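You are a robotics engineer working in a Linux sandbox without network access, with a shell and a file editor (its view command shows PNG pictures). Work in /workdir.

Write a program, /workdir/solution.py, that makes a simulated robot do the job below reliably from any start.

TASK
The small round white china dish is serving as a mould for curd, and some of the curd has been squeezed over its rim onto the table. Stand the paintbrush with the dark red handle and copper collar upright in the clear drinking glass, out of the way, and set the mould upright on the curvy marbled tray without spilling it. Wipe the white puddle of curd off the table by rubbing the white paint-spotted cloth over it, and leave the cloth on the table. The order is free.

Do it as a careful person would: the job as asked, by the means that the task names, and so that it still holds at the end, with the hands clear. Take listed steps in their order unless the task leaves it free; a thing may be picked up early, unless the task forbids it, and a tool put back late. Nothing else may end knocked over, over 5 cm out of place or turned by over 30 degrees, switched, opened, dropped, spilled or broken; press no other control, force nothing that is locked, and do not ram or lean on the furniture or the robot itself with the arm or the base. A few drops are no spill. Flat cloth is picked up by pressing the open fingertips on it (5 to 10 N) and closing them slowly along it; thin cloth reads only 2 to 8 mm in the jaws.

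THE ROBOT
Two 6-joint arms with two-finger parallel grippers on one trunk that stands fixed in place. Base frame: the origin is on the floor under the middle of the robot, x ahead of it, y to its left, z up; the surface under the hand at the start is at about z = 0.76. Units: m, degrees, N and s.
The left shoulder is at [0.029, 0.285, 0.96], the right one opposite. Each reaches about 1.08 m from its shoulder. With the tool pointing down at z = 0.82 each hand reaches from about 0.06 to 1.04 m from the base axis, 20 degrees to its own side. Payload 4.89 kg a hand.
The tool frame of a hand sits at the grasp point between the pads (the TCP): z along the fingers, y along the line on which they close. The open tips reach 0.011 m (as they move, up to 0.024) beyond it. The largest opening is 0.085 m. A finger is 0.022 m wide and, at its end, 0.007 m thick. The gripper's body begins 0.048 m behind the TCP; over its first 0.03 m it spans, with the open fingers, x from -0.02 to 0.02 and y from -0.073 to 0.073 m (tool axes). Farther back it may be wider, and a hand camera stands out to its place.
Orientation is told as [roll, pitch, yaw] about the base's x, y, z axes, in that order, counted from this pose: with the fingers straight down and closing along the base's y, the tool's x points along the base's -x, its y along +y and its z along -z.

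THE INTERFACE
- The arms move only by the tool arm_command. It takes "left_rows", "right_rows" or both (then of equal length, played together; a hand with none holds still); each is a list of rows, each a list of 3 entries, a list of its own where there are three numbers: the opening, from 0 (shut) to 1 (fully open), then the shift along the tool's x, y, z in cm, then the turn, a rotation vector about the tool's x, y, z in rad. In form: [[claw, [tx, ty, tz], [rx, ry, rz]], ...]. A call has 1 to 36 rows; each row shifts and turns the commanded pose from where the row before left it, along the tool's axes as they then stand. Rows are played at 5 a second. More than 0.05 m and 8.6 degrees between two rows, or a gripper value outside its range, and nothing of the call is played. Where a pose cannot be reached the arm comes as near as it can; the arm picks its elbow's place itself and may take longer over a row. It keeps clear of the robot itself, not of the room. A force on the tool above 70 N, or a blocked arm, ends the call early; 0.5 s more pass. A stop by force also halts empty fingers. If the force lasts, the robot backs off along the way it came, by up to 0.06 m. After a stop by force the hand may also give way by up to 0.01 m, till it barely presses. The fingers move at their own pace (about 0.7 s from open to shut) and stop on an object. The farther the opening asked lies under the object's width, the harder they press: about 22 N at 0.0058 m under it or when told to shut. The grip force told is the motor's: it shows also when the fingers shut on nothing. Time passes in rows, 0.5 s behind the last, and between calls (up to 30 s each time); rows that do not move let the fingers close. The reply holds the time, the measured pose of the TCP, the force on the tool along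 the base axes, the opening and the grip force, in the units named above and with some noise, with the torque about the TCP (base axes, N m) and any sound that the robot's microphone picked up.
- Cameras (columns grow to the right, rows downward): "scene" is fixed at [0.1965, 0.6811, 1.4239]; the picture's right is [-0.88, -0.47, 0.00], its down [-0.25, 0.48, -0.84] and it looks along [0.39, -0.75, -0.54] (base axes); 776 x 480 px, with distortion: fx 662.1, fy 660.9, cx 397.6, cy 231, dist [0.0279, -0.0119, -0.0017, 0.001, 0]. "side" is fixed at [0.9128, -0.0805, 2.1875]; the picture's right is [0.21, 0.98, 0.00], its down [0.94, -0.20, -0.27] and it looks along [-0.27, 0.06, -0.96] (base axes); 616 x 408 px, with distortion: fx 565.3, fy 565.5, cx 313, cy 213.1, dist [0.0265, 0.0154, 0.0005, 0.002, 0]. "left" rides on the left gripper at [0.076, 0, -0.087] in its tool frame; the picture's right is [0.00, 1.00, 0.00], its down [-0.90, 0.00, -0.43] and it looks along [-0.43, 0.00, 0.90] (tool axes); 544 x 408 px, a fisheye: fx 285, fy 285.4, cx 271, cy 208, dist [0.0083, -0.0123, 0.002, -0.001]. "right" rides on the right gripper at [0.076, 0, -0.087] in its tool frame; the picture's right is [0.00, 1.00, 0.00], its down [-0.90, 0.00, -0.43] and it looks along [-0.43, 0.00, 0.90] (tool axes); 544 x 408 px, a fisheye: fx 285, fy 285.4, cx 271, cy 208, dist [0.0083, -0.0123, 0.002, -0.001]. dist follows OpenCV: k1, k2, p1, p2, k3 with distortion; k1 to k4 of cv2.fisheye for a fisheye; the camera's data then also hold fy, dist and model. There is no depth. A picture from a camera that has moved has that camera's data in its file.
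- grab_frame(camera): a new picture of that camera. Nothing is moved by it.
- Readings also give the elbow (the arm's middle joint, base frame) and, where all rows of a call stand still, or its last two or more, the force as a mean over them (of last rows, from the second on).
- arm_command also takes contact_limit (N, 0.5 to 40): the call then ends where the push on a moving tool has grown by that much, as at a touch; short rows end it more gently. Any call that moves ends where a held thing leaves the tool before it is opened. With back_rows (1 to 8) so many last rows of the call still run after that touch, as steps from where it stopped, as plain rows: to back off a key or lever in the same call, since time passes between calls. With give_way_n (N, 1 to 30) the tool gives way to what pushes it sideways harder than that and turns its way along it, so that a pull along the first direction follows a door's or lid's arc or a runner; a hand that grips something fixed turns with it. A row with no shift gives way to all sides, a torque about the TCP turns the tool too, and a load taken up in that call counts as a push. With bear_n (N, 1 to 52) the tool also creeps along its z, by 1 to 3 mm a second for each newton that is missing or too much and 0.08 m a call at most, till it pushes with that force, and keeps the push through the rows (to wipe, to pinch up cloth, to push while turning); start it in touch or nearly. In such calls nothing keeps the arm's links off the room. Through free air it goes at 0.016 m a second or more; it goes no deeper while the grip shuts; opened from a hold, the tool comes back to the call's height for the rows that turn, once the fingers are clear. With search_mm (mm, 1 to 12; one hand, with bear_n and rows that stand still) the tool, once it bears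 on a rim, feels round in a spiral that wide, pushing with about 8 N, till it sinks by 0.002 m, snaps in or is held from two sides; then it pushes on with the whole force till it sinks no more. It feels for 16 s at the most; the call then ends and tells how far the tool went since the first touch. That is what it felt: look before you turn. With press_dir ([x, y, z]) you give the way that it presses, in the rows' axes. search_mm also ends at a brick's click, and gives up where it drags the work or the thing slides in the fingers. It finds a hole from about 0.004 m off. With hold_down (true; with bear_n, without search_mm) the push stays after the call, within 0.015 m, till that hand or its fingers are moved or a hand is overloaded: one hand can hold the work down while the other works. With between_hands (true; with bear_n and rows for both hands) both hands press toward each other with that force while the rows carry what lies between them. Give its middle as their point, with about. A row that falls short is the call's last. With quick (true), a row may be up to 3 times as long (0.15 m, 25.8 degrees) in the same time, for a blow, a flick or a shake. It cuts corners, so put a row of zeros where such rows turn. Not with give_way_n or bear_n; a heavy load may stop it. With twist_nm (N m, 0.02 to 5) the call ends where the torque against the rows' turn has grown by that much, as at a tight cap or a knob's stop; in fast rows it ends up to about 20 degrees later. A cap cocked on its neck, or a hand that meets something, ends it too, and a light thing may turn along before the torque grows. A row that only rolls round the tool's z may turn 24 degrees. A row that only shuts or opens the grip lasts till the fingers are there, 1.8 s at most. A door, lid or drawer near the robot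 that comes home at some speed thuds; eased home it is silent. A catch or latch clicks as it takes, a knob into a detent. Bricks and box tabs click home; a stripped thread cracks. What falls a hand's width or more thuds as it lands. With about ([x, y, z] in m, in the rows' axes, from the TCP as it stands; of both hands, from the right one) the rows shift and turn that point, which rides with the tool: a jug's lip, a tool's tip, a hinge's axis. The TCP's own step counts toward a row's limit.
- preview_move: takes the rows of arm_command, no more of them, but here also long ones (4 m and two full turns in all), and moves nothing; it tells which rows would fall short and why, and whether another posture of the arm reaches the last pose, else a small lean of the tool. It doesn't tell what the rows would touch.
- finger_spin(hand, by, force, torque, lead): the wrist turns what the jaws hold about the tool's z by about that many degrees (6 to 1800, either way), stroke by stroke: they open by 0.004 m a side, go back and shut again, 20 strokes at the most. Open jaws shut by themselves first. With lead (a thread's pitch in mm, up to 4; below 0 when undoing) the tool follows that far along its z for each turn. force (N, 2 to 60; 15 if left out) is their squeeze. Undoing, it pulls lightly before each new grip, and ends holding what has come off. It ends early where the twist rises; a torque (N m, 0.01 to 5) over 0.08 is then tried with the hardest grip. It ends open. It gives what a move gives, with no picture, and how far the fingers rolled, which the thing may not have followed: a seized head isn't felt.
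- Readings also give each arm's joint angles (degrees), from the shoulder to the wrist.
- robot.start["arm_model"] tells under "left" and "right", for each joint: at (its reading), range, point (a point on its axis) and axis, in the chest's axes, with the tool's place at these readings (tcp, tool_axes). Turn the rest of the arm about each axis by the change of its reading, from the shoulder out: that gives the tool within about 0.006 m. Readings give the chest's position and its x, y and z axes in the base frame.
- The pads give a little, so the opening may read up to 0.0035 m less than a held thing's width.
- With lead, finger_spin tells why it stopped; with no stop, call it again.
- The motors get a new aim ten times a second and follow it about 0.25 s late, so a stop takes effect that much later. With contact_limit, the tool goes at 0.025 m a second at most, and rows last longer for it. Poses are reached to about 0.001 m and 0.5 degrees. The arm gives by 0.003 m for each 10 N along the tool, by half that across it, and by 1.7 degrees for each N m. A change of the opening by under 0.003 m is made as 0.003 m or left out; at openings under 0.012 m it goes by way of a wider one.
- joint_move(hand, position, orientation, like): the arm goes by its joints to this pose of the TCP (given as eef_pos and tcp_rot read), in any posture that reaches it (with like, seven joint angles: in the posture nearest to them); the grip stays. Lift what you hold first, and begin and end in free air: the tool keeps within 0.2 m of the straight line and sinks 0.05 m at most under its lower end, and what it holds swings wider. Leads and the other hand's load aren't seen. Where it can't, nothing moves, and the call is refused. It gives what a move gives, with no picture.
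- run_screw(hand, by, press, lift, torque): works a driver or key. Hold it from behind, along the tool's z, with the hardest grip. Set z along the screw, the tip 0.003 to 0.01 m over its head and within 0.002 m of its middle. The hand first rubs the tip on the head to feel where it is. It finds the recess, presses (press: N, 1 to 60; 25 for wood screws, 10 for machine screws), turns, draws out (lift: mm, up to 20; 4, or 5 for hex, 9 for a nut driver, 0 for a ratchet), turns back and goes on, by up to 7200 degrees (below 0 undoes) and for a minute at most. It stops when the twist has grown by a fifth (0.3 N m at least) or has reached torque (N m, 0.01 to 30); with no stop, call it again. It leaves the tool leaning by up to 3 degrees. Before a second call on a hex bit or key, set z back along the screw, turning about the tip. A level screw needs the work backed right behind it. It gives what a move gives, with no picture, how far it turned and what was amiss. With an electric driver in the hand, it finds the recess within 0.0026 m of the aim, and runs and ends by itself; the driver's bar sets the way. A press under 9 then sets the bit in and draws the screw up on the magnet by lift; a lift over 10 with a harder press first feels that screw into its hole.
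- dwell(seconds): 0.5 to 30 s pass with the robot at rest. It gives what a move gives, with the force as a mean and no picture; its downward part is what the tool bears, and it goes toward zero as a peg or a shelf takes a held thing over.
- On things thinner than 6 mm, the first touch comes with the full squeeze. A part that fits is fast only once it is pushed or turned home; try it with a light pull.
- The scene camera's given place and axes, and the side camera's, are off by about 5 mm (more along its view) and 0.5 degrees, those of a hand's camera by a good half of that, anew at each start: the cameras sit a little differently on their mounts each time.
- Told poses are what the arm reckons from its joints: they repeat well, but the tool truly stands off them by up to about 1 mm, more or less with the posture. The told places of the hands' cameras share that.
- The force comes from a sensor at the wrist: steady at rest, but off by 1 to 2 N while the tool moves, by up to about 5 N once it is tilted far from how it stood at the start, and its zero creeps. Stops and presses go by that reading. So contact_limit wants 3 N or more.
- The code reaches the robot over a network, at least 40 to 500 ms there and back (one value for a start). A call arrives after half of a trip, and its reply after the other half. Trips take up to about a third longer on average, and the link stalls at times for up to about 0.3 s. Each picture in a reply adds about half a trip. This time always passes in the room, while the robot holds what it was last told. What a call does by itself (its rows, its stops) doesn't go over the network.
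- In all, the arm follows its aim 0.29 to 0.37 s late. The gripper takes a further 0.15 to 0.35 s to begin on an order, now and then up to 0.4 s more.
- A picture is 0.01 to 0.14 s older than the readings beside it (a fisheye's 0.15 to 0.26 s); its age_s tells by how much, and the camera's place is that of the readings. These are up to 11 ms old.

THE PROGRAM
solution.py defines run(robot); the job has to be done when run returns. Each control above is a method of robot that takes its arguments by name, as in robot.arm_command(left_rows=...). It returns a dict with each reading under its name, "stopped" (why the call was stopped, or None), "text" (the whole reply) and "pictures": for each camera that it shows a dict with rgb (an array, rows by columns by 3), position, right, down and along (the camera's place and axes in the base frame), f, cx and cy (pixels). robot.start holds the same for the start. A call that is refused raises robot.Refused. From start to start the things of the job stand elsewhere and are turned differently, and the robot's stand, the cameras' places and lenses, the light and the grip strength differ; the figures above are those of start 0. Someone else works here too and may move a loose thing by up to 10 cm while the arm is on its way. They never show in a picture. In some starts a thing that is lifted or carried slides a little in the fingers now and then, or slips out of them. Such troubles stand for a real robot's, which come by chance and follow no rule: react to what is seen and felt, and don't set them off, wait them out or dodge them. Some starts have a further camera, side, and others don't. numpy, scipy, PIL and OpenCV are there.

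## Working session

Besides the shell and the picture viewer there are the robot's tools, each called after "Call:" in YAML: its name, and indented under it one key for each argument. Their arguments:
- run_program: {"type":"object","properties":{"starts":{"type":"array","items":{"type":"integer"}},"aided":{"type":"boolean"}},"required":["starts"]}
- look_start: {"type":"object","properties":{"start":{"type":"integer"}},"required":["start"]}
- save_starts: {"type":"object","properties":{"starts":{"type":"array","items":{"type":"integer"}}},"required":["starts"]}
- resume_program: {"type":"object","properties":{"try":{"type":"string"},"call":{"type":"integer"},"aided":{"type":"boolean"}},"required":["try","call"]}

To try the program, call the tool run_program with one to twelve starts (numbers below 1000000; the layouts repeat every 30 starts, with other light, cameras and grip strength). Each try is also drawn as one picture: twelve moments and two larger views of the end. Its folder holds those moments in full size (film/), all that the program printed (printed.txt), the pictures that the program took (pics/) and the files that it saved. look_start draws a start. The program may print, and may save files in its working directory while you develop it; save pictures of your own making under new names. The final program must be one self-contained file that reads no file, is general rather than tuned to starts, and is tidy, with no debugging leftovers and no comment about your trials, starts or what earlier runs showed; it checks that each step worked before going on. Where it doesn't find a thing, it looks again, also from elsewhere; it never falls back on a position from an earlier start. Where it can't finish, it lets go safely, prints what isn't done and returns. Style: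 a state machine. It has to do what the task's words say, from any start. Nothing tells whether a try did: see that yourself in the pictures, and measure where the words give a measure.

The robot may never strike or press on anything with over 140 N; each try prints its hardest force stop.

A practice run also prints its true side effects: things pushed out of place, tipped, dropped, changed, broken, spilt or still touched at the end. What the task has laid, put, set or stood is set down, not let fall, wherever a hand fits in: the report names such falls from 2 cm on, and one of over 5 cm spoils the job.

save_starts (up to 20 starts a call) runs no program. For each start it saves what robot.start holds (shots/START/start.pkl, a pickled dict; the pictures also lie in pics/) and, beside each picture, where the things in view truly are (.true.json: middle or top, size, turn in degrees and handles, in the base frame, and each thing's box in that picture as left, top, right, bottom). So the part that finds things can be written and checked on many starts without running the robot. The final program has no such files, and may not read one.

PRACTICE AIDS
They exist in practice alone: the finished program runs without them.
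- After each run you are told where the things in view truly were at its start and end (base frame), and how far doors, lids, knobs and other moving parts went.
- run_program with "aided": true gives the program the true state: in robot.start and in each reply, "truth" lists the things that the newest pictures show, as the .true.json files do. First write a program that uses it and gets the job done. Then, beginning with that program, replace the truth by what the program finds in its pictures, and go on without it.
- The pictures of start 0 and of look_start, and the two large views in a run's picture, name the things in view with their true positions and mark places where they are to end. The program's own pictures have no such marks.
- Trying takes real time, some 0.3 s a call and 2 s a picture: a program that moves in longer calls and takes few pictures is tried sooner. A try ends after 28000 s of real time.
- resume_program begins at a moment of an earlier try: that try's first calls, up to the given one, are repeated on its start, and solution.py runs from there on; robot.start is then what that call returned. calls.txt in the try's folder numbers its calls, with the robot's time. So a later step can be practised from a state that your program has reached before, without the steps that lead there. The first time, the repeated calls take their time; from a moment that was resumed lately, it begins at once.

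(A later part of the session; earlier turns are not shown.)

```bash
cd /workdir; cat src/a_head.py src/c_hand.py
```

```text
"""Stand the red brush in the glass, set the curd mould on the tray, wipe up the puddle.

Things are found by matching their outlines in the pictures, and are looked at
again from close by just before each grasp. Units: m, degrees, N; base frame.
"""
from collections import Counter, namedtuple
from itertools import product

import cv2
import numpy as np
from scipy import ndimage
from scipy.spatial.transform import Rotation

UP = np.array([0.0, 0.0, 1.0])
TABLE = 0.76
WORK_AREA = (0.16, 1.18, -0.56, 0.50)       # x from, x to, y from, y to

FULL_OPENING = 0.085
FINGER_TIP = 0.024                          # beyond the TCP, jaws nearly shut
FINGER_HALF_WIDTH = 0.011
TRAVEL_HEIGHT = TABLE + 0.27

BRUSH_AT_RIM = 0.0325                       # from the glass's axis, where it leans on the rim
GLASS_RADIUS, GLASS_RIM, GLASS_FLOOR = 0.0385, TABLE + 0.092, TABLE + 0.012
DISH_RADIUS, DISH_HEIGHT, DISH_FLARE = 0.042, 0.027, 12.0
TRAY_RIM, TRAY_FLOOR, TRAY_LOBE = TABLE + 0.02, TABLE + 0.004, 0.0695
CLOTH_RADIUS, CLOTH_THICKNESS = 0.085, 0.005
SMALL_DROP = 1.3e-4                         # its area, shadow included; anything larger is wiped again

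Pose = namedtuple("Pose", "position axes")
Stick = namedtuple("Stick", "foot axis")    # the axis points to the bristles
Post = namedtuple("Post", "centre radius top")


class Setback(Exception):
    """A step did not go as planned."""


# ---------------------------------------------------------------- geometry

def unit(vector):
    return vector / (np.linalg.norm(vector) + 1e-12)


def heading(azimuth):
    return np.array([np.cos(np.radians(azimuth)), np.sin(np.radians(azimuth)), 0.0])


def azimuth_of(vector):
    return float(np.degrees(np.arctan2(vector[1], vector[0])))


def wrap(angle):
    return (angle + 180.0) % 360.0 - 180.0


def at(point, z):
    return np.array([point[0], point[1], z])


def gap(a, b):
    """Distance in plan."""
    return float(np.hypot(a[0] - b[0], a[1] - b[1]))


def lean_of(axis):
    return float(np.degrees(np.arccos(np.clip(axis[2], -1.0, 1.0))))


def tool_axes(yaw=0.0, pitch=0.0, roll=0.0):
    turn = Rotation.from_euler("xyz", [roll, pitch, yaw], degrees=True)
    return turn.as_matrix() @ np.diag([-1.0, 1.0, -1.0])


def turn_onto(a, b):
    """The smallest rotation that takes direction a to direction b."""
    normal = np.cross(a, b)
    return Rotation.from_rotvec(unit(normal) * np.arctan2(np.linalg.norm(normal), a @ b)).as_matrix()


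def shifted(pose, shift):
    return Pose(pose.position + shift, pose.axes)


def in_tool(pose, stick):
    return Stick(pose.axes.T @ (stick.foot - pose.position), pose.axes.T @ stick.axis)


def in_base(pose, stick):
    return Stick(pose.position + pose.axes @ stick.foot, pose.axes @ stick.axis)


def gripper_balls(pose, opening):
    """Rows of centre and radius for balls that fill out the gripper and its camera."""
    finger, knuckle = opening / 2 + 0.004, 0.03 + opening / 4
    balls = np.array([[0, finger, 0.012, 0.012], [0, -finger, 0.012, 0.012],
                      [0, knuckle, -0.05, 0.024], [0, -knuckle, -0.05, 0.024],
                      [0, 0, -0.1, 0.045], [0, 0, -0.17, 0.045], [0, 0, -0.24, 0.065],
                      [0.076, 0, -0.095, 0.03]])
    balls[:, :3] = pose.position + balls[:, :3] @ pose.axes.T
    return balls


def clearance(balls, posts):
    """Smallest distance from each set of balls to upright posts."""
    x, y, radius, top = np.array([[*post.centre[:2], post.radius, post.top] for post in posts]).reshape(-1, 4).T
    beside = np.hypot(balls[..., :1] - x, balls[..., 1:2] - y) - radius
    distance = np.hypot(np.maximum(beside, 0.0), np.maximum(balls[..., 2:3] - top, 0.0)) - balls[..., 3:]
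    return distance.min(axis=(-2, -1), initial=1.0)


# ---------------------------------------------------------------- the arms

class Hand:
    """One arm with its gripper and its camera."""

    ARM_SPAN, ARM_OFFSET, WRIST_LINK, TOOL_LENGTH = 0.80, 0.127, 0.1, 0.242
    LENS = np.array([0.076, 0.0, -0.087])

    def __init__(self, robot, side):
        self.robot, self.side = robot, side
        self.sign = 1.0 if side == "left" else -1.0
        self.shoulder = np.add(robot.start["chest position"], robot.start["arm_model"][side]["point"][0])
        self.reading = robot.start
        self.opening = self.width
        self.lens_offset = np.zeros(3)
        self.load, self.trail = None, []    # what it holds, and the poses since it took that

    @property
    def pose(self):
        roll, pitch, yaw = self.reading[self.side + "_tcp_rot"]
        return Pose(np.array(self.reading[self.side + "_eef_pos"], float), tool_axes(yaw, pitch, roll))

    @property
    def width(self):
        return self.reading[self.side + "_grip_width"]

    # -- reach

    def bearing(self, point):
        """Azimuth in which the arm points when its wrist is over the point."""
        aside = np.arcsin(min(1.0, self.ARM_OFFSET / gap(point, self.shoulder)))
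        return azimuth_of(point - self.shoulder) + self.sign * np.degrees(aside)

    def spare_reach(self, pose):
        """How much farther the arm could stretch at this pose; below 0 it is not to be used."""
        along = pose.axes[:, 2]
        wrist = pose.position - along * self.TOOL_LENGTH
        across = heading(self.bearing(wrist) + 90.0)
        link = unit(np.cross(along, across))
        joint = wrist + self.sign * across * self.ARM_OFFSET - link * self.WRIST_LINK
        twist = azimuth_of([-pose.axes[:, 0] @ link, -pose.axes[:, 0] @ np.cross(link, along)])
        span = np.linalg.norm(joint - self.shoulder)
        if abs(twist) > 160 or abs(along @ across) > 0.88 or joint[2] < TABLE + 0.125:
            return -1.0
        return min(self.ARM_SPAN - span, span - 0.22)

    def within_reach(self, pose):
        """The pose, drawn in toward the shoulder as far as need be."""
        inward = unit(at(self.shoulder - pose.position, 0.0))
        poses = (shifted(pose, inward * pull) for pull in np.arange(0.0, 0.4, 0.01))
        return next((nearer for nearer in poses if self.spare_reach(nearer) >= 0), pose)

    def viewpoint(self, point, height, slant, turn):
        """A pose from which the camera sees the point past the fingers, at more of a slant where reach is short."""
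        azimuth = self.bearing(point) + turn
        for slant in np.arange(slant, 60.0, 5.0):
            axes = tool_axes(azimuth, 10.0 - slant)
            lens = axes @ self.LENS
            back = np.tan(np.radians(slant)) * (height + lens[2] - point[2])
            pose = Pose(at(point - heading(azimuth) * back - lens, height), axes)
            if self.spare_reach(pose) >= 0:
                break
        return self.within_reach(pose)

    # -- rows

    def row(self, shift=(0, 0, 0), turn=(0, 0, 0)):
        return [min(1.0, self.opening / FULL_OPENING), [100.0 * float(s) for s in shift], [float(t) for t in turn]]

    def rows_to(self, goal, step, turn_step, eased=True):
        """Rows along the straight line to the goal, none longer than step and turn_step."""
        position, axes = self.pose
        shift = goal.position - position
        turn = Rotation.from_matrix(axes.T @ goal.axes).as_rotvec()
        steps = max(np.linalg.norm(shift) / step, np.degrees(np.linalg.norm(turn)) / turn_step)
        count = max(1, int(np.ceil(steps + (2 if eased else 0))))
        index = np.arange(count)
        shares = np.minimum(np.minimum(index + 1, count - index), 3.0 if eased else 1.0)
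        rows = []
        for share in shares / shares.sum():
            rows.append(self.row(axes.T @ shift * share, turn * share))
            axes = axes @ Rotation.from_rotvec(turn * share).as_matrix()
        return rows

    def play(self, rows, **options):
        """Play rows; True if they ran to their end. To lose the load is a setback."""
        for first in range(0, len(rows), 36):
            self.reading = self.robot.arm_command(**{self.side + "_rows": rows[first:first + 36]}, **options)
            if self.load and self.width < 0.0015:
                lost, self.load = self.load, None
                raise Setback("the %s is not in the fingers" % lost)
            if self.reading["stopped"]:
                return False
        return True

    # -- moves

    def move(self, goal, step=0.035, turn_step=6.0):
        """Move straight through free air."""
        if not self.play(self.rows_to(goal, step, turn_step)):
            raise Setback("the %s arm was stopped: %s" % (self.side, self.reading["stopped"]))
        if np.linalg.norm(self.pose.position - goal.position) > 0.012:
            raise Setback("the %s arm fell short of its goal" % self.side)
        self.trail.append(self.pose)

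    def feel(self, goal, step=0.003, force=4.0):
        """Move slowly toward the goal; True if something was touched on the way."""
        return not self.play(self.rows_to(goal, step, 3.0, eased=False), contact_limit=force)

    def nudge(self, shift):
        self.play([self.row(self.pose.axes.T @ shift), self.row(), self.row()])

    def withdraw(self, distance):
        self.move(shifted(self.pose, -self.pose.axes[:, 2] * distance), step=0.015)

    def rise(self):
        position, axes = self.pose
        if position[2] < TRAVEL_HEIGHT - 0.01:
            self.move(self.within_reach(Pose(at(position, TRAVEL_HEIGHT), axes)))

    def travel(self, goal):
        """Go to a pose over the top of everything that stands on the table."""
        turn = np.degrees(Rotation.from_matrix(self.pose.axes.T @ goal.axes).magnitude())
        if gap(self.pose.position, goal.position) > 0.03 or turn > 15:
            self.rise()
            over = self.within_reach(Pose(at(goal.position, max(goal.position[2], TRAVEL_HEIGHT)), goal.axes))
            if turn > 50:
                middle = (self.pose.position + over.position) / 2
                twists = [wrap(azimuth_of(pose.axes[:, 1]) - 90.0 - self.bearing(pose.position))
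                          for pose in (self.pose, over)]
                self.move(self.within_reach(Pose(middle, tool_axes(self.bearing(middle) + np.mean(twists)))))
            if np.linalg.norm(over.position - goal.position) > 0.002:
                self.move(over)
        self.move(goal)

    def park(self):
        self.travel(Pose(self.shoulder + [0.36, self.sign * 0.22, 0.17], tool_axes(self.sign * 20.0)))

    # -- the grip

    def take(self, load):
        self.opening = 0.0
        self.play([self.row()])
        self.load, self.trail = load, [self.pose]
        self.play([self.row()] * 2)

    def pinch_up(self):
        """Press the open fingertips on what lies under them and close them slowly along it."""
        for _ in range(6):
            rows = [self.row()] * 3
            for self.opening in np.append(np.arange(min(self.width, self.opening), 0.0, -0.0042), [0.0] * 4):
                rows.append(self.row())
            if self.play(rows, bear_n=7.0):
                break
            self.opening = self.width

    def release(self, *openings):
        self.load = None
        for self.opening in openings:
            self.play([self.row()] * 4)

    def put_back(self):
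        """Retrace the way since the grasp as far as it goes, then set the load down and let go."""
        way = [shifted(self.trail[0], UP * 0.012)] + self.trail[1:]
        while way and self.play(self.rows_to(way.pop(), 0.018, 3.0)):
            continue
        self.feel(Pose(at(self.pose.position, TABLE), self.pose.axes), force=3.0)
        self.release(self.width + 0.02)

    # -- the camera

    def look(self):
        self.play([self.row()] * 2)
        picture = self.robot.grab_frame(camera=self.side)["pictures"][self.side]
        return View(picture, self.pose, self.width, self.lens_offset)

    def scan(self, poses):
        """Views from these poses, which also serve to find how the camera sits on its mount."""
        self.opening = FULL_OPENING
        views = []
        for pose in poses:
            self.travel(self.within_reach(pose))
            views.append(self.look())
        error = camera_offset(views)
        self.lens_offset += error
        for view in views:
            view.place += view.pose.axes @ error
        return views
```

```bash
cd /workdir; cat src/d_job.py
```

```text
# ---------------------------------------------------------------- planning

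BRUSH_OPENING, REGRASP_OPENING, DISH_OPENING, CLOTH_OPENING = 0.034, 0.042, 0.026, 0.068
PINCH_DEPTH = 0.0105                        # the fingertips stay above the curd
CARRY_FLOOR = TRAY_RIM + 0.015              # the dish is carried low
UPRIGHT = 24.0                              # the most that the brush is left to lean

# The hand faces the azimuth; the brush leans to that side of it, its handle at_rim from the glass's axis.
Stance = namedtuple("Stance", "azimuth side lean at_rim")


def brush_grip(brush, tilt):
    """Pose that takes a lying brush by the thick of its handle, the tool leaning by tilt over the bristles."""
    axes = turn_onto(unit(at(brush.axis, 0.0)), brush.axis) @ tool_axes(azimuth_of(brush.axis), tilt)
    position = brush.foot + brush.axis * 0.116 - axes[:, 2] * 0.014
    corner = FINGER_TIP * abs(axes[2, 2]) + FINGER_HALF_WIDTH * abs(axes[2, 0])
    return Pose(at(position, max(position[2], TABLE + corner)), axes)


def standing_grip(brush, azimuth, tilt):
    """Pose that takes a brush which leans in the glass."""
    axes = turn_onto(UP, brush.axis) @ tool_axes(azimuth, -tilt)
    return Pose(brush.foot + brush.axis * 0.125 - axes[:, 2] * 0.012, axes)


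def standing_pose(held, glass, stance):
    """Pose in which the held brush stands on the glass's floor and rests on the rim, its foot near the same wall."""
    toward, slope = heading(stance.azimuth + stance.side), np.tan(np.radians(stance.lean))
    axes = tool_axes(stance.azimuth, -45.0)
    axes = turn_onto(UP, unit(UP + toward * slope)) @ turn_onto(axes @ held.axis, UP) @ axes
    foot = at(glass, GLASS_FLOOR) + toward * (stance.at_rim - slope * (GLASS_RIM - GLASS_FLOOR))
    return Pose(foot - axes @ held.foot, axes)


def over_glass(held, glass, stance, height):
    """The standing pose, raised and taken off the rim."""
    return shifted(standing_pose(held, glass, stance._replace(at_rim=0.016)), UP * height)


def dish_grip(dish, floor, azimuth, facing):
    """Pose that pinches the dish's wall on the side of the azimuth; facing is 1 or -1."""
    axes = tool_axes(azimuth - 90.0 * facing, 0.0, -DISH_FLARE * facing)
    rim = at(dish, floor + DISH_HEIGHT) + heading(azimuth) * (DISH_RADIUS - 0.0015)
    return Pose(rim - axes[:, 2] * (FINGER_TIP - PINCH_DEPTH), axes)


def spiral(radius, pitch=0.005, step=0.008):
    """Steps of a path that winds outward to the radius and ends with a full circle."""
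    path, angle = [np.zeros(3)], 0.0
    while angle < 360.0 * (radius / pitch + 1.0):
        reach = min(radius, 0.004 + pitch * angle / 360.0)
        path.append(heading(angle) * reach)
        angle += min(40.0, np.degrees(step / reach))
    return np.diff(path, axis=0)


def best_of(options, merit, purpose):
    """The option of the highest merit; a merit of minus infinity rules one out."""
    options = list(options)
    merits = [merit(*option) for option in options]
    if max(merits) == -np.inf:
        raise Setback("there is no way to " + purpose)
    return options[int(np.argmax(merits))]


class Scene:
    """What is known of the things on the table; None stands for a thing that has to be looked for."""

    def __init__(self):
        self.glass = self.dish = self.tray = self.brush = self.cloth = self.curd = None
        self.cloth_home = self.wiped_place = None
        self.clutter, self.ornament = [], []

    def update(self, views):
        finders = {"glass": find_glass, "dish": find_dish, "tray": self.find_tray, "cloth": self.find_cloth}
        for name, find in finders.items():
            place = find(views)
            if place is not None:
                setattr(self, name, place)
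        standing = None if self.glass is None else find_standing_brush(views, self.glass)
        self.brush = standing or find_lying_brush(views) or self.brush
        puddle = find_puddle(views, self.dish) if self.curd is None else None
        if puddle is not None:
            self.curd, self.wiped_place = [puddle], at(puddle.mean(axis=0), TABLE)
        if self.cloth_home is None and self.cloth is not None and self.curd:
            away = self.cloth - self.wiped_place
            self.cloth_home = self.wiped_place + unit(away) * max(0.2, np.linalg.norm(away))
        self.clutter = find_clutter(views)

    def find_tray(self, views, near=None):
        tray = find_tray(views, near)
        if tray is not None:
            self.ornament = find_ornament(views, tray)
        return tray

    def find_dish(self, views, near):
        return find_dish(views, near, self.floor_under(near))

    def find_cloth(self, views, near=None):
        """Without a place to look, it is sought wherever it may have been left, and then everywhere."""
        known = [place for place in (self.cloth, self.cloth_home, self.wiped_place) if place is not None]
        finds = (find_cloth(views, place, self.glass) for place in (known + [None] if near is None else [near]))
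        return next((cloth for cloth in finds if cloth is not None), None)

    def brush_stands(self):
        return self.brush is not None and lean_of(self.brush.axis) < 60.0

    def dish_on_tray(self):
        return self.dish is not None and self.tray is not None and gap(self.dish, self.tray) < 0.022

    def cloth_is_needed(self):
        """Curd is left, or the cloth lies where it would hide some."""
        return self.curd != [] or self.cloth is None or gap(self.cloth, self.wiped_place) < 0.14

    def floor_under(self, place):
        if gap(place, self.tray) < TRAY_LOBE + 0.03:
            return TRAY_FLOOR if gap(place, self.tray) < 0.022 else (TRAY_FLOOR + TRAY_RIM) / 2
        on_cloth = self.cloth is not None and gap(place, self.cloth) < CLOTH_RADIUS + 0.02
        return TABLE + CLOTH_THICKNESS * on_cloth

    def posts(self, *but):
        posts = []
        if self.glass is not None and "glass" not in but:
            posts.append(Post(self.glass, GLASS_RADIUS + 0.002, GLASS_RIM))
        if self.dish is not None and "dish" not in but:
            posts.append(Post(self.dish, DISH_RADIUS, TRAY_FLOOR + DISH_HEIGHT))
        if self.brush is not None and "brush" not in but:
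            points = self.brush.foot + np.outer(np.arange(0.01, 0.2, 0.03), self.brush.axis)
            posts += [Post(point, 0.012, point[2] + 0.004) for point in points]
        return posts

    def room(self, balls, *but):
        """Merit of the room round sets of balls; what is only suspected to stand near lowers it."""
        sure = clearance(balls, self.posts(*but))
        if sure.min() < 0.004:
            return -np.inf
        rooms = np.minimum([sure, clearance(balls, self.clutter), clearance(balls, self.ornament)], 0.04)
        return (rooms.min(axis=1) + rooms.mean(axis=1)) @ [1.5, 0.7, 1.0]

    def rating(self, hand, poses, opening, *but):
        """Merit of a set of poses, by reach and room, with a liking for the left hand."""
        reach = min(hand.spare_reach(pose) for pose in poses)
        if reach < 0:
            return -np.inf
        balls = np.array([gripper_balls(pose, opening) for pose in poses])
        return min(reach, 0.04) + 0.02 * hand.sign + self.room(balls, *but)

    def stances(self, hand, held, at_rim):
        """Ways to stand the held brush with their merits: it stays best where it leans a little, sideways."""
        straight = azimuth_of(self.glass - hand.shoulder) + hand.sign * 7.0
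        leans = ((90, 6, 0.0), (-90, 6, 0.0), (180, 6, 0.05), (180, 18, 0.15))
        for turn, (side, lean, drawback) in product(range(-40, 41, 10), leans):
            stance = Stance(straight + turn, side, lean, at_rim)
            poses = [standing_pose(held, self.glass, stance), over_glass(held, self.glass, stance, 0.1)]
            yield self.rating(hand, poses, BRUSH_OPENING, "glass", "brush") - 0.0003 * abs(turn) - drawback, stance

    def dish_routes(self, hand, start, azimuth, facing):
        """Ways to carry the dish low to the tray, each by one place in between, with their merits."""
        grip = dish_grip(np.zeros(2), CARRY_FLOOR, azimuth, facing)
        balls = np.vstack([gripper_balls(grip, 0.01), [0.0, 0.0, CARRY_FLOOR + DISH_RADIUS, DISH_RADIUS]])
        start, goal = at(start, 0.0), at(self.tray, 0.0)
        for share, aside in product((0.2, 0.5), (0.0, 0.06, -0.06, 0.12, -0.12, 0.2, -0.2)):
            via = start + (goal - start) * share + np.cross(UP, unit(goal - start)) * aside
            if min(hand.spare_reach(shifted(grip, place)) for place in (start, via, goal)) >= 0:
                places = np.vstack([np.linspace(start, via, 10)[1:], np.linspace(via, goal, 16)])
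                room = self.room(balls + np.pad(places, ((0, 0), (0, 1)))[:, None], "dish")
                yield room - 0.2 * (gap(start, via) + gap(via, goal)), via


def top_merit(rated):
    return max((merit for merit, _ in rated), default=-np.inf)


def top_choice(rated, purpose):
    return best_of([(-np.inf, None), *rated], lambda merit, _: merit, purpose)[1]


# ---------------------------------------------------------------- the job

class Job:
    """The state machine: each state is a method that returns the next state."""

    CHORES = {"brush": "the brush is not standing in the glass",
              "dish": "the mould is not on the tray",
              "puddle": "the puddle is not wiped up"}
    TRIES, REGRASPS, WIPES, SETBACKS = 9, 6, 4, 20

    def __init__(self, robot):
        self.robot, self.scene = robot, Scene()
        self.hands = [Hand(robot, "left"), Hand(robot, "right")]
        self.hand = self.hands[0]
        self.done, self.count, self.misses = set(), Counter(), Counter()
        self.held = self.stance = self.pinch = None

    def run(self):
        state = self.survey
        while state:
            try:
                state = state()
            except (Setback, self.robot.Refused) as setback:
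                print("Setback:", setback)
                self.count["setbacks"] += 1
                state = self.recover if self.count["setbacks"] < self.SETBACKS + 3 else None
        for chore, text in self.CHORES.items():
            if chore not in self.done:
                print("Not done:", text)

    # -- helpers

    def use(self, hand):
        """Make this the working hand, with the other one out of its way."""
        self.hand = hand
        for other in self.hands:
            if other is not hand and other.sign * other.pose.position[1] < abs(other.shoulder[1]) + 0.2:
                other.park()
        return hand

    def look_at(self, point, height=TRAVEL_HEIGHT, slant=10.0, turn=0.0):
        hand = self.use(self.hand)
        pose = hand.viewpoint(point, height, slant, turn)
        if clearance(gripper_balls(pose, hand.opening), self.scene.posts() + self.scene.clutter) < 0.03:
            pose = hand.viewpoint(point, TRAVEL_HEIGHT, slant, turn)
        hand.travel(pose)
        return hand.look()

    def locate(self, name, find, near, height=TRAVEL_HEIGHT):
        """Look for a thing from above its last place, then from either side."""
        for slant, turn in ((10.0, 0.0), (25.0, 35.0), (25.0, -35.0)):
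            found = find([self.look_at(near, height, slant, turn)], near)
            if found is not None:
                setattr(self.scene, name, found)
                return found
        setattr(self.scene, name, None)
        self.hand = self.hand if self.hand.load else self.other_hand()
        raise Setback("the %s is not where it was" % name)

    def other_hand(self):
        return next(hand for hand in self.hands if hand is not self.hand)

    def still_there(self, name, seen, tolerance=0.012):
        """Take in a last look. A thing that has moved is not there; one that cannot be made out, only at first."""
        self.misses[name] = self.misses[name] + 1 if seen is None else 0
        if seen is None:
            return self.misses[name] > 1
        known = getattr(self.scene, name)
        setattr(self.scene, name, seen)
        return np.abs(np.subtract(seen, known)).reshape(-1, 3)[0, :2].max() < tolerance

    def best_stance(self):
        at_rim = BRUSH_AT_RIM + 0.002 + 0.001 * min(self.count["regrasps"], 2)
        return top_choice(self.scene.stances(self.hand, self.held, at_rim), "stand the brush")

    # -- states that steer

    def survey(self):
        """Look over the whole table with both hands, from other places each time."""
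        shift = np.array([(0.0, 0.0, 0.04), (0.07, 0.07, 0.0), (-0.05, -0.07, 0.02)][self.count["surveys"] % 3])
        self.count["surveys"] += 1
        views = []
        for hand in sorted(self.hands, key=lambda hand: hand.sign * hand.pose.position[1]):
            views += hand.scan([Pose(shift + [x, 0.165 * hand.sign - 0.035, TRAVEL_HEIGHT], tool_axes(0.0, pitch))
                                for x, pitch in ((0.4, 0.0), (0.62, 0.0), (0.8, -12.0))])
        self.scene.update(views)
        return self.choose

    def choose(self):
        scene = self.scene
        plans = (("brush", self.check_brush if scene.brush_stands() else self.pick_brush, scene.brush, scene.glass),
                 ("dish", self.check_dish if scene.dish_on_tray() else self.pick_dish, scene.dish, scene.tray),
                 ("puddle", self.pinch_cloth if scene.cloth_is_needed() else self.check_table, scene.cloth, scene.curd))
        for chore, state, *needed in plans:
            if chore not in self.done and self.count[chore] < self.TRIES:
                missing = any(thing is None for thing in needed)
                self.count[chore] += 3 if missing else 1
                return self.survey if missing else state
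        return self.finish if self.count["reviews"] else self.review

    def review(self):
        """What was done early is checked once more."""
        self.count["reviews"] += 1
        for chore in self.done - {"puddle"}:
            self.done.remove(chore)
            del self.count[chore]
        return self.choose

    def recover(self):
        for hand in self.hands:
            if hand.load:
                hand.put_back()
            if hand.pose.position[2] < TABLE + 0.2:
                hand.withdraw(0.06)
            hand.rise()
        return self.survey if self.count["setbacks"] < self.SETBACKS else None

    def finish(self):
        for hand in self.hands:
            hand.rise()
        if "brush" in self.done and lean_of(self.scene.brush.axis) > UPRIGHT:
            print("The brush stands in the glass, but leans by %.0f degrees" % lean_of(self.scene.brush.axis))

    # -- the brush

    def pick_brush(self):
        scene = self.scene
        self.hand.opening = BRUSH_OPENING
        middle = scene.brush.foot + scene.brush.axis * 0.09
        brush = self.locate("brush", find_lying_brush, middle, TABLE + 0.17)

        def merit(hand, tilt):
            grip = brush_grip(brush, tilt)
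            rating = scene.rating(hand, [grip, shifted(grip, UP * 0.1)], BRUSH_OPENING, "brush")
            return rating + top_merit(scene.stances(hand, in_tool(grip, brush), BRUSH_AT_RIM)) + 0.004 * tilt

        hand, tilt = best_of(product(self.hands, (45.0, 37.0, 30.0, 22.0)), merit, "take the brush to the glass")
        self.use(hand).opening = BRUSH_OPENING
        hand.travel(shifted(brush_grip(brush, tilt), UP * 0.1))
        if not self.still_there("brush", find_lying_brush([hand.look()], middle)):
            return self.choose
        brush = scene.brush
        grip = brush_grip(brush, tilt)
        if hand.feel(shifted(grip, UP * 0.025), step=0.005):
            raise Setback("the hand met something above the brush")
        if not self.still_there("brush", find_lying_brush([hand.look()], middle), 0.02):
            return self.choose
        if hand.feel(grip, step=0.005):
            hand.nudge(UP * 0.001)
        self.held, scene.brush = in_tool(hand.pose, brush), None
        hand.take("brush")
        hand.move(shifted(hand.pose, UP * 0.05), step=0.015)
        self.held = find_held_brush(hand.look(), self.held) or self.held
        return self.carry_brush

    def carry_brush(self):
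        scene, hand = self.scene, self.hand
        for _ in range(4):
            self.stance = self.best_stance()
            hand.travel(over_glass(self.held, scene.glass, self.stance, 0.1))
            view = hand.look()
            self.held = find_held_brush(view, self.held) or self.held
            seen = find_glass([view], scene.glass)
            if self.still_there("glass", seen):
                return self.lower_brush
            if seen is None:
                self.locate("glass", find_glass, at(scene.glass, GLASS_RIM))
        raise Setback("the glass does not stay in its place")

    def lower_brush(self):
        scene, hand = self.scene, self.hand
        hand.move(over_glass(self.held, scene.glass, self.stance, 0.06), step=0.008, turn_step=3.0)
        view = hand.look()
        self.held = find_held_brush(view, self.held) or self.held
        if self.still_there("glass", find_glass([view], scene.glass)):
            return self.stand_brush
        self.count["lowerings"] += 1
        if self.count["lowerings"] > self.TRIES:
            raise Setback("the glass cannot be made out")
        hand.move(shifted(hand.pose, UP * 0.05), step=0.012)
        return self.carry_brush

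    def stand_brush(self):
        scene, hand = self.scene, self.hand
        pose = standing_pose(self.held, scene.glass, self.stance)
        if hand.feel(over_glass(self.held, scene.glass, self.stance, 0.014), step=0.005, force=3.0):
            raise Setback("the brush met something above the floor of the glass")
        hand.move(shifted(pose, UP * 0.006), step=0.005)
        hand.feel(shifted(pose, -UP * 0.02), step=0.001, force=3.0)
        hand.nudge(UP * 0.0005)
        scene.brush = in_base(hand.pose, self.held)
        hand.release(0.009, 0.014, 0.038)
        hand.withdraw(0.07)
        return self.check_brush

    def check_brush(self):
        scene = self.scene
        self.hand.opening = FULL_OPENING
        views = []
        for turn in (30.0, -30.0, 0.0):
            views.append(self.look_at(at(scene.glass, GLASS_RIM), slant=40.0, turn=turn))
            glass = find_glass(views, scene.glass) if len(views) > 1 else None
            scene.brush = None if glass is None else find_standing_brush(views, glass)
            if scene.brush:
                break
        else:
            raise Setback("the brush is not to be seen in the glass")
        scene.glass = glass
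        if lean_of(scene.brush.axis) > UPRIGHT and self.count["regrasps"] < self.REGRASPS:
            return self.straighten_brush
        self.done.add("brush")
        return self.choose

    def straighten_brush(self):
        scene, brush = self.scene, self.scene.brush
        self.count["regrasps"] += 1

        def grip_for(hand, turn, tilt):
            return standing_grip(brush, hand.bearing(scene.glass) + turn, tilt)

        def merit(hand, turn, tilt):
            grip = grip_for(hand, turn, tilt)
            rating = scene.rating(hand, [grip, shifted(grip, -grip.axes[:, 2] * 0.06)], REGRASP_OPENING, "brush")
            if rating == -np.inf or grip.axes[2, 2] > -0.38:
                return -np.inf
            rating += top_merit(scene.stances(hand, in_tool(grip, brush), BRUSH_AT_RIM))
            return rating - 0.001 * abs(tilt - 45.0) - 0.0003 * abs(turn)

        option = best_of(product(self.hands, range(-60, 61, 15), (60.0, 45.0, 36.0, 27.0)), merit, "straighten the brush")
        hand, grip = self.use(option[0]), grip_for(*option)
        hand.opening = REGRASP_OPENING
        hand.travel(shifted(grip, UP * 0.04 - grip.axes[:, 2] * 0.09))
        hand.move(shifted(grip, -grip.axes[:, 2] * 0.05), step=0.02)
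        if not self.still_there("glass", find_glass([hand.look()], scene.glass)):
            hand.withdraw(0.04)
            return self.check_brush
        if hand.feel(grip, step=0.005, force=3.0):
            raise Setback("the hand met something at the glass")
        self.held, scene.brush = in_tool(hand.pose, brush), None
        hand.take("brush")
        hand.move(shifted(hand.pose, brush.axis * 0.025 + UP * 0.004), step=0.005)
        self.stance = self.best_stance()
        return self.lower_brush

    # -- the dish

    def pick_dish(self):
        scene = self.scene
        self.hand.opening = FULL_OPENING
        self.locate("tray", scene.find_tray, scene.tray)
        dish = self.locate("dish", scene.find_dish, scene.dish)
        floor = scene.floor_under(dish)

        def merit(hand, azimuth, facing):
            ends = [dish_grip(place, z + up, azimuth, facing)
                    for (place, z), up in product(((dish, floor), (scene.tray, TRAY_FLOOR)), (0.0, 0.08))]
            rating = scene.rating(hand, ends, DISH_OPENING, "dish")
            rating -= 0.0002 * abs(wrap(azimuth - 90.0 * facing - hand.bearing(dish)))
            return rating if rating == -np.inf else rating + top_merit(scene.dish_routes(hand, dish, azimuth, facing))

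        hand, *self.pinch = best_of(product(self.hands, range(0, 360, 20), (1, -1)), merit, "carry the dish to the tray")
        self.use(hand).opening = DISH_OPENING
        for height in (0.09, 0.028):
            grip = dish_grip(scene.dish, floor, *self.pinch)
            hand.travel(shifted(grip, -grip.axes[:, 2] * height))
            if not self.still_there("dish", scene.find_dish([hand.look()], scene.dish)):
                return self.choose
        grip = dish_grip(scene.dish, floor, *self.pinch)
        hand.move(shifted(grip, -grip.axes[:, 2] * 0.02), step=0.008)
        if hand.feel(grip, step=0.004, force=3.0):
            raise Setback("the fingers met the dish")
        hand.take("dish")
        return self.carry_dish

    def carry_dish(self):
        scene, hand = self.scene, self.hand
        place, scene.dish = scene.dish, None
        hand.move(dish_grip(place, CARRY_FLOOR, *self.pinch), step=0.008)
        if gap(place, scene.tray) > 0.15:
            via = top_choice(scene.dish_routes(hand, place, *self.pinch), "carry the dish to the tray")
            near = scene.tray + unit(at(via - scene.tray, 0.0)) * min(0.12, gap(via, scene.tray))
            for place in (via, near):
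                hand.move(dish_grip(place, CARRY_FLOOR, *self.pinch), step=0.018)
            seen = find_tray([hand.look()], scene.tray)
            scene.tray = scene.tray if seen is None else seen
        for _ in range(3):
            hand.move(dish_grip(scene.tray, CARRY_FLOOR, *self.pinch), step=0.018)
            if self.still_there("tray", find_tray([hand.look()], scene.tray)):
                return self.set_dish
            if self.misses["tray"]:
                break
        raise Setback("the tray is not under the dish")

    def set_dish(self):
        scene, hand = self.scene, self.hand
        hand.move(dish_grip(scene.tray, TRAY_RIM + 0.004, *self.pinch), step=0.008)
        standing = dish_grip(scene.tray, TRAY_FLOOR, *self.pinch)
        touched = hand.feel(shifted(standing, -UP * 0.012), step=0.002, force=3.0)
        if not touched or hand.pose.position[2] > standing.position[2] + 0.012:
            raise Setback("the dish did not come down on the floor of the tray")
        hand.release(0.018)
        hand.withdraw(0.09)
        scene.dish = scene.tray
        return self.check_dish

    def check_dish(self):
        scene = self.scene
        self.hand.opening = FULL_OPENING
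        self.locate("dish", scene.find_dish, scene.dish)
        self.locate("tray", scene.find_tray, scene.tray)
        if scene.dish_on_tray():
            self.done.add("dish")
        return self.choose

    # -- the puddle

    def pinch_cloth(self):
        scene = self.scene
        self.hand.opening = CLOTH_OPENING
        places = (self.locate("cloth", scene.find_cloth, scene.cloth), scene.wiped_place, scene.cloth_home)

        def merit(hand, yaw):
            poses = [Pose(at(place, TABLE + up), tool_axes(yaw)) for place, up in product(places, (0.02, 0.15))]
            return scene.rating(hand, poses, CLOTH_OPENING) - 0.0002 * abs(yaw)

        hand, yaw = best_of(product(self.hands, range(-90, 91, 15)), merit, "take the cloth")
        self.use(hand).opening = CLOTH_OPENING
        hand.travel(Pose(at(scene.cloth, TABLE + 0.07), tool_axes(yaw)))
        if not self.still_there("cloth", scene.find_cloth([hand.look()], scene.cloth), 0.03):
            return self.choose
        hand.move(Pose(at(scene.cloth, TABLE + 0.05), tool_axes(yaw)), step=0.012)
        if not hand.feel(shifted(hand.pose, -UP * 0.045), step=0.004, force=5.0):
            raise Setback("the fingers did not meet the cloth")
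        hand.pinch_up()
        hand.take("cloth")
        return self.wipe

    def bring_cloth(self, place):
        """Lift the cloth clear, carry it to the place and lower it till it bears there."""
        hand = self.hand
        start, axes = hand.pose
        way = np.array([gripper_balls(Pose(point, axes), 0.0)
                        for point in np.linspace(at(start, TABLE + 0.05), at(place, TABLE + 0.05), 10)])
        height = TABLE + 0.15 if clearance(way, self.scene.posts()).min() > 0.02 else TRAVEL_HEIGHT
        hand.move(Pose(at(start, height), axes), step=0.02)
        hand.move(Pose(at(place, height), axes), step=0.025)
        hand.move(Pose(at(place, TABLE + 0.06), axes), step=0.015)
        hand.feel(Pose(at(place, TABLE + 0.02), axes), step=0.004, force=4.0)

    def wipe(self):
        hand = self.hand
        for patch in self.scene.curd:
            middle = (patch.min(axis=0) + patch.max(axis=0)) / 2
            self.bring_cloth(middle)
            steps = spiral(np.linalg.norm(patch - middle, axis=1).max() + 0.01)
            if not hand.play([hand.row(hand.pose.axes.T @ step * [1, 1, 0]) for step in steps], bear_n=8.0):
                raise Setback("the rubbing was stopped: %s" % hand.reading["stopped"])
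        self.count["wipes"] += 1
        self.scene.curd = []
        return self.lay_cloth

    def lay_cloth(self):
        scene, hand = self.scene, self.hand
        self.bring_cloth(scene.cloth_home)
        hand.release(CLOTH_OPENING)
        scene.cloth = scene.cloth_home
        hand.withdraw(0.1)
        return self.check_table

    def check_table(self):
        scene = self.scene
        self.hand.opening = FULL_OPENING
        cloth = self.locate("cloth", scene.find_cloth, scene.cloth)
        if scene.cloth_is_needed():
            return self.choose
        for hand, turn in product((self.hand, self.other_hand()), (0.0, 40.0)):
            self.use(hand).opening = FULL_OPENING
            view = self.look_at(scene.wiped_place, TABLE + 0.23, turn=turn)
            smears = find_smears(view, scene.wiped_place, scene.posts() + [Post(cloth, CLOTH_RADIUS, TABLE)])
            if smears is not None:
                break
        else:
            raise Setback("the wiped place cannot be made out")
        scene.curd = smears
        if not smears:
            self.done.add("puddle")
        elif self.count["wipes"] >= self.WIPES:
            self.count["puddle"] = self.TRIES
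        return self.choose


def run(robot):
    Job(robot).run()
```

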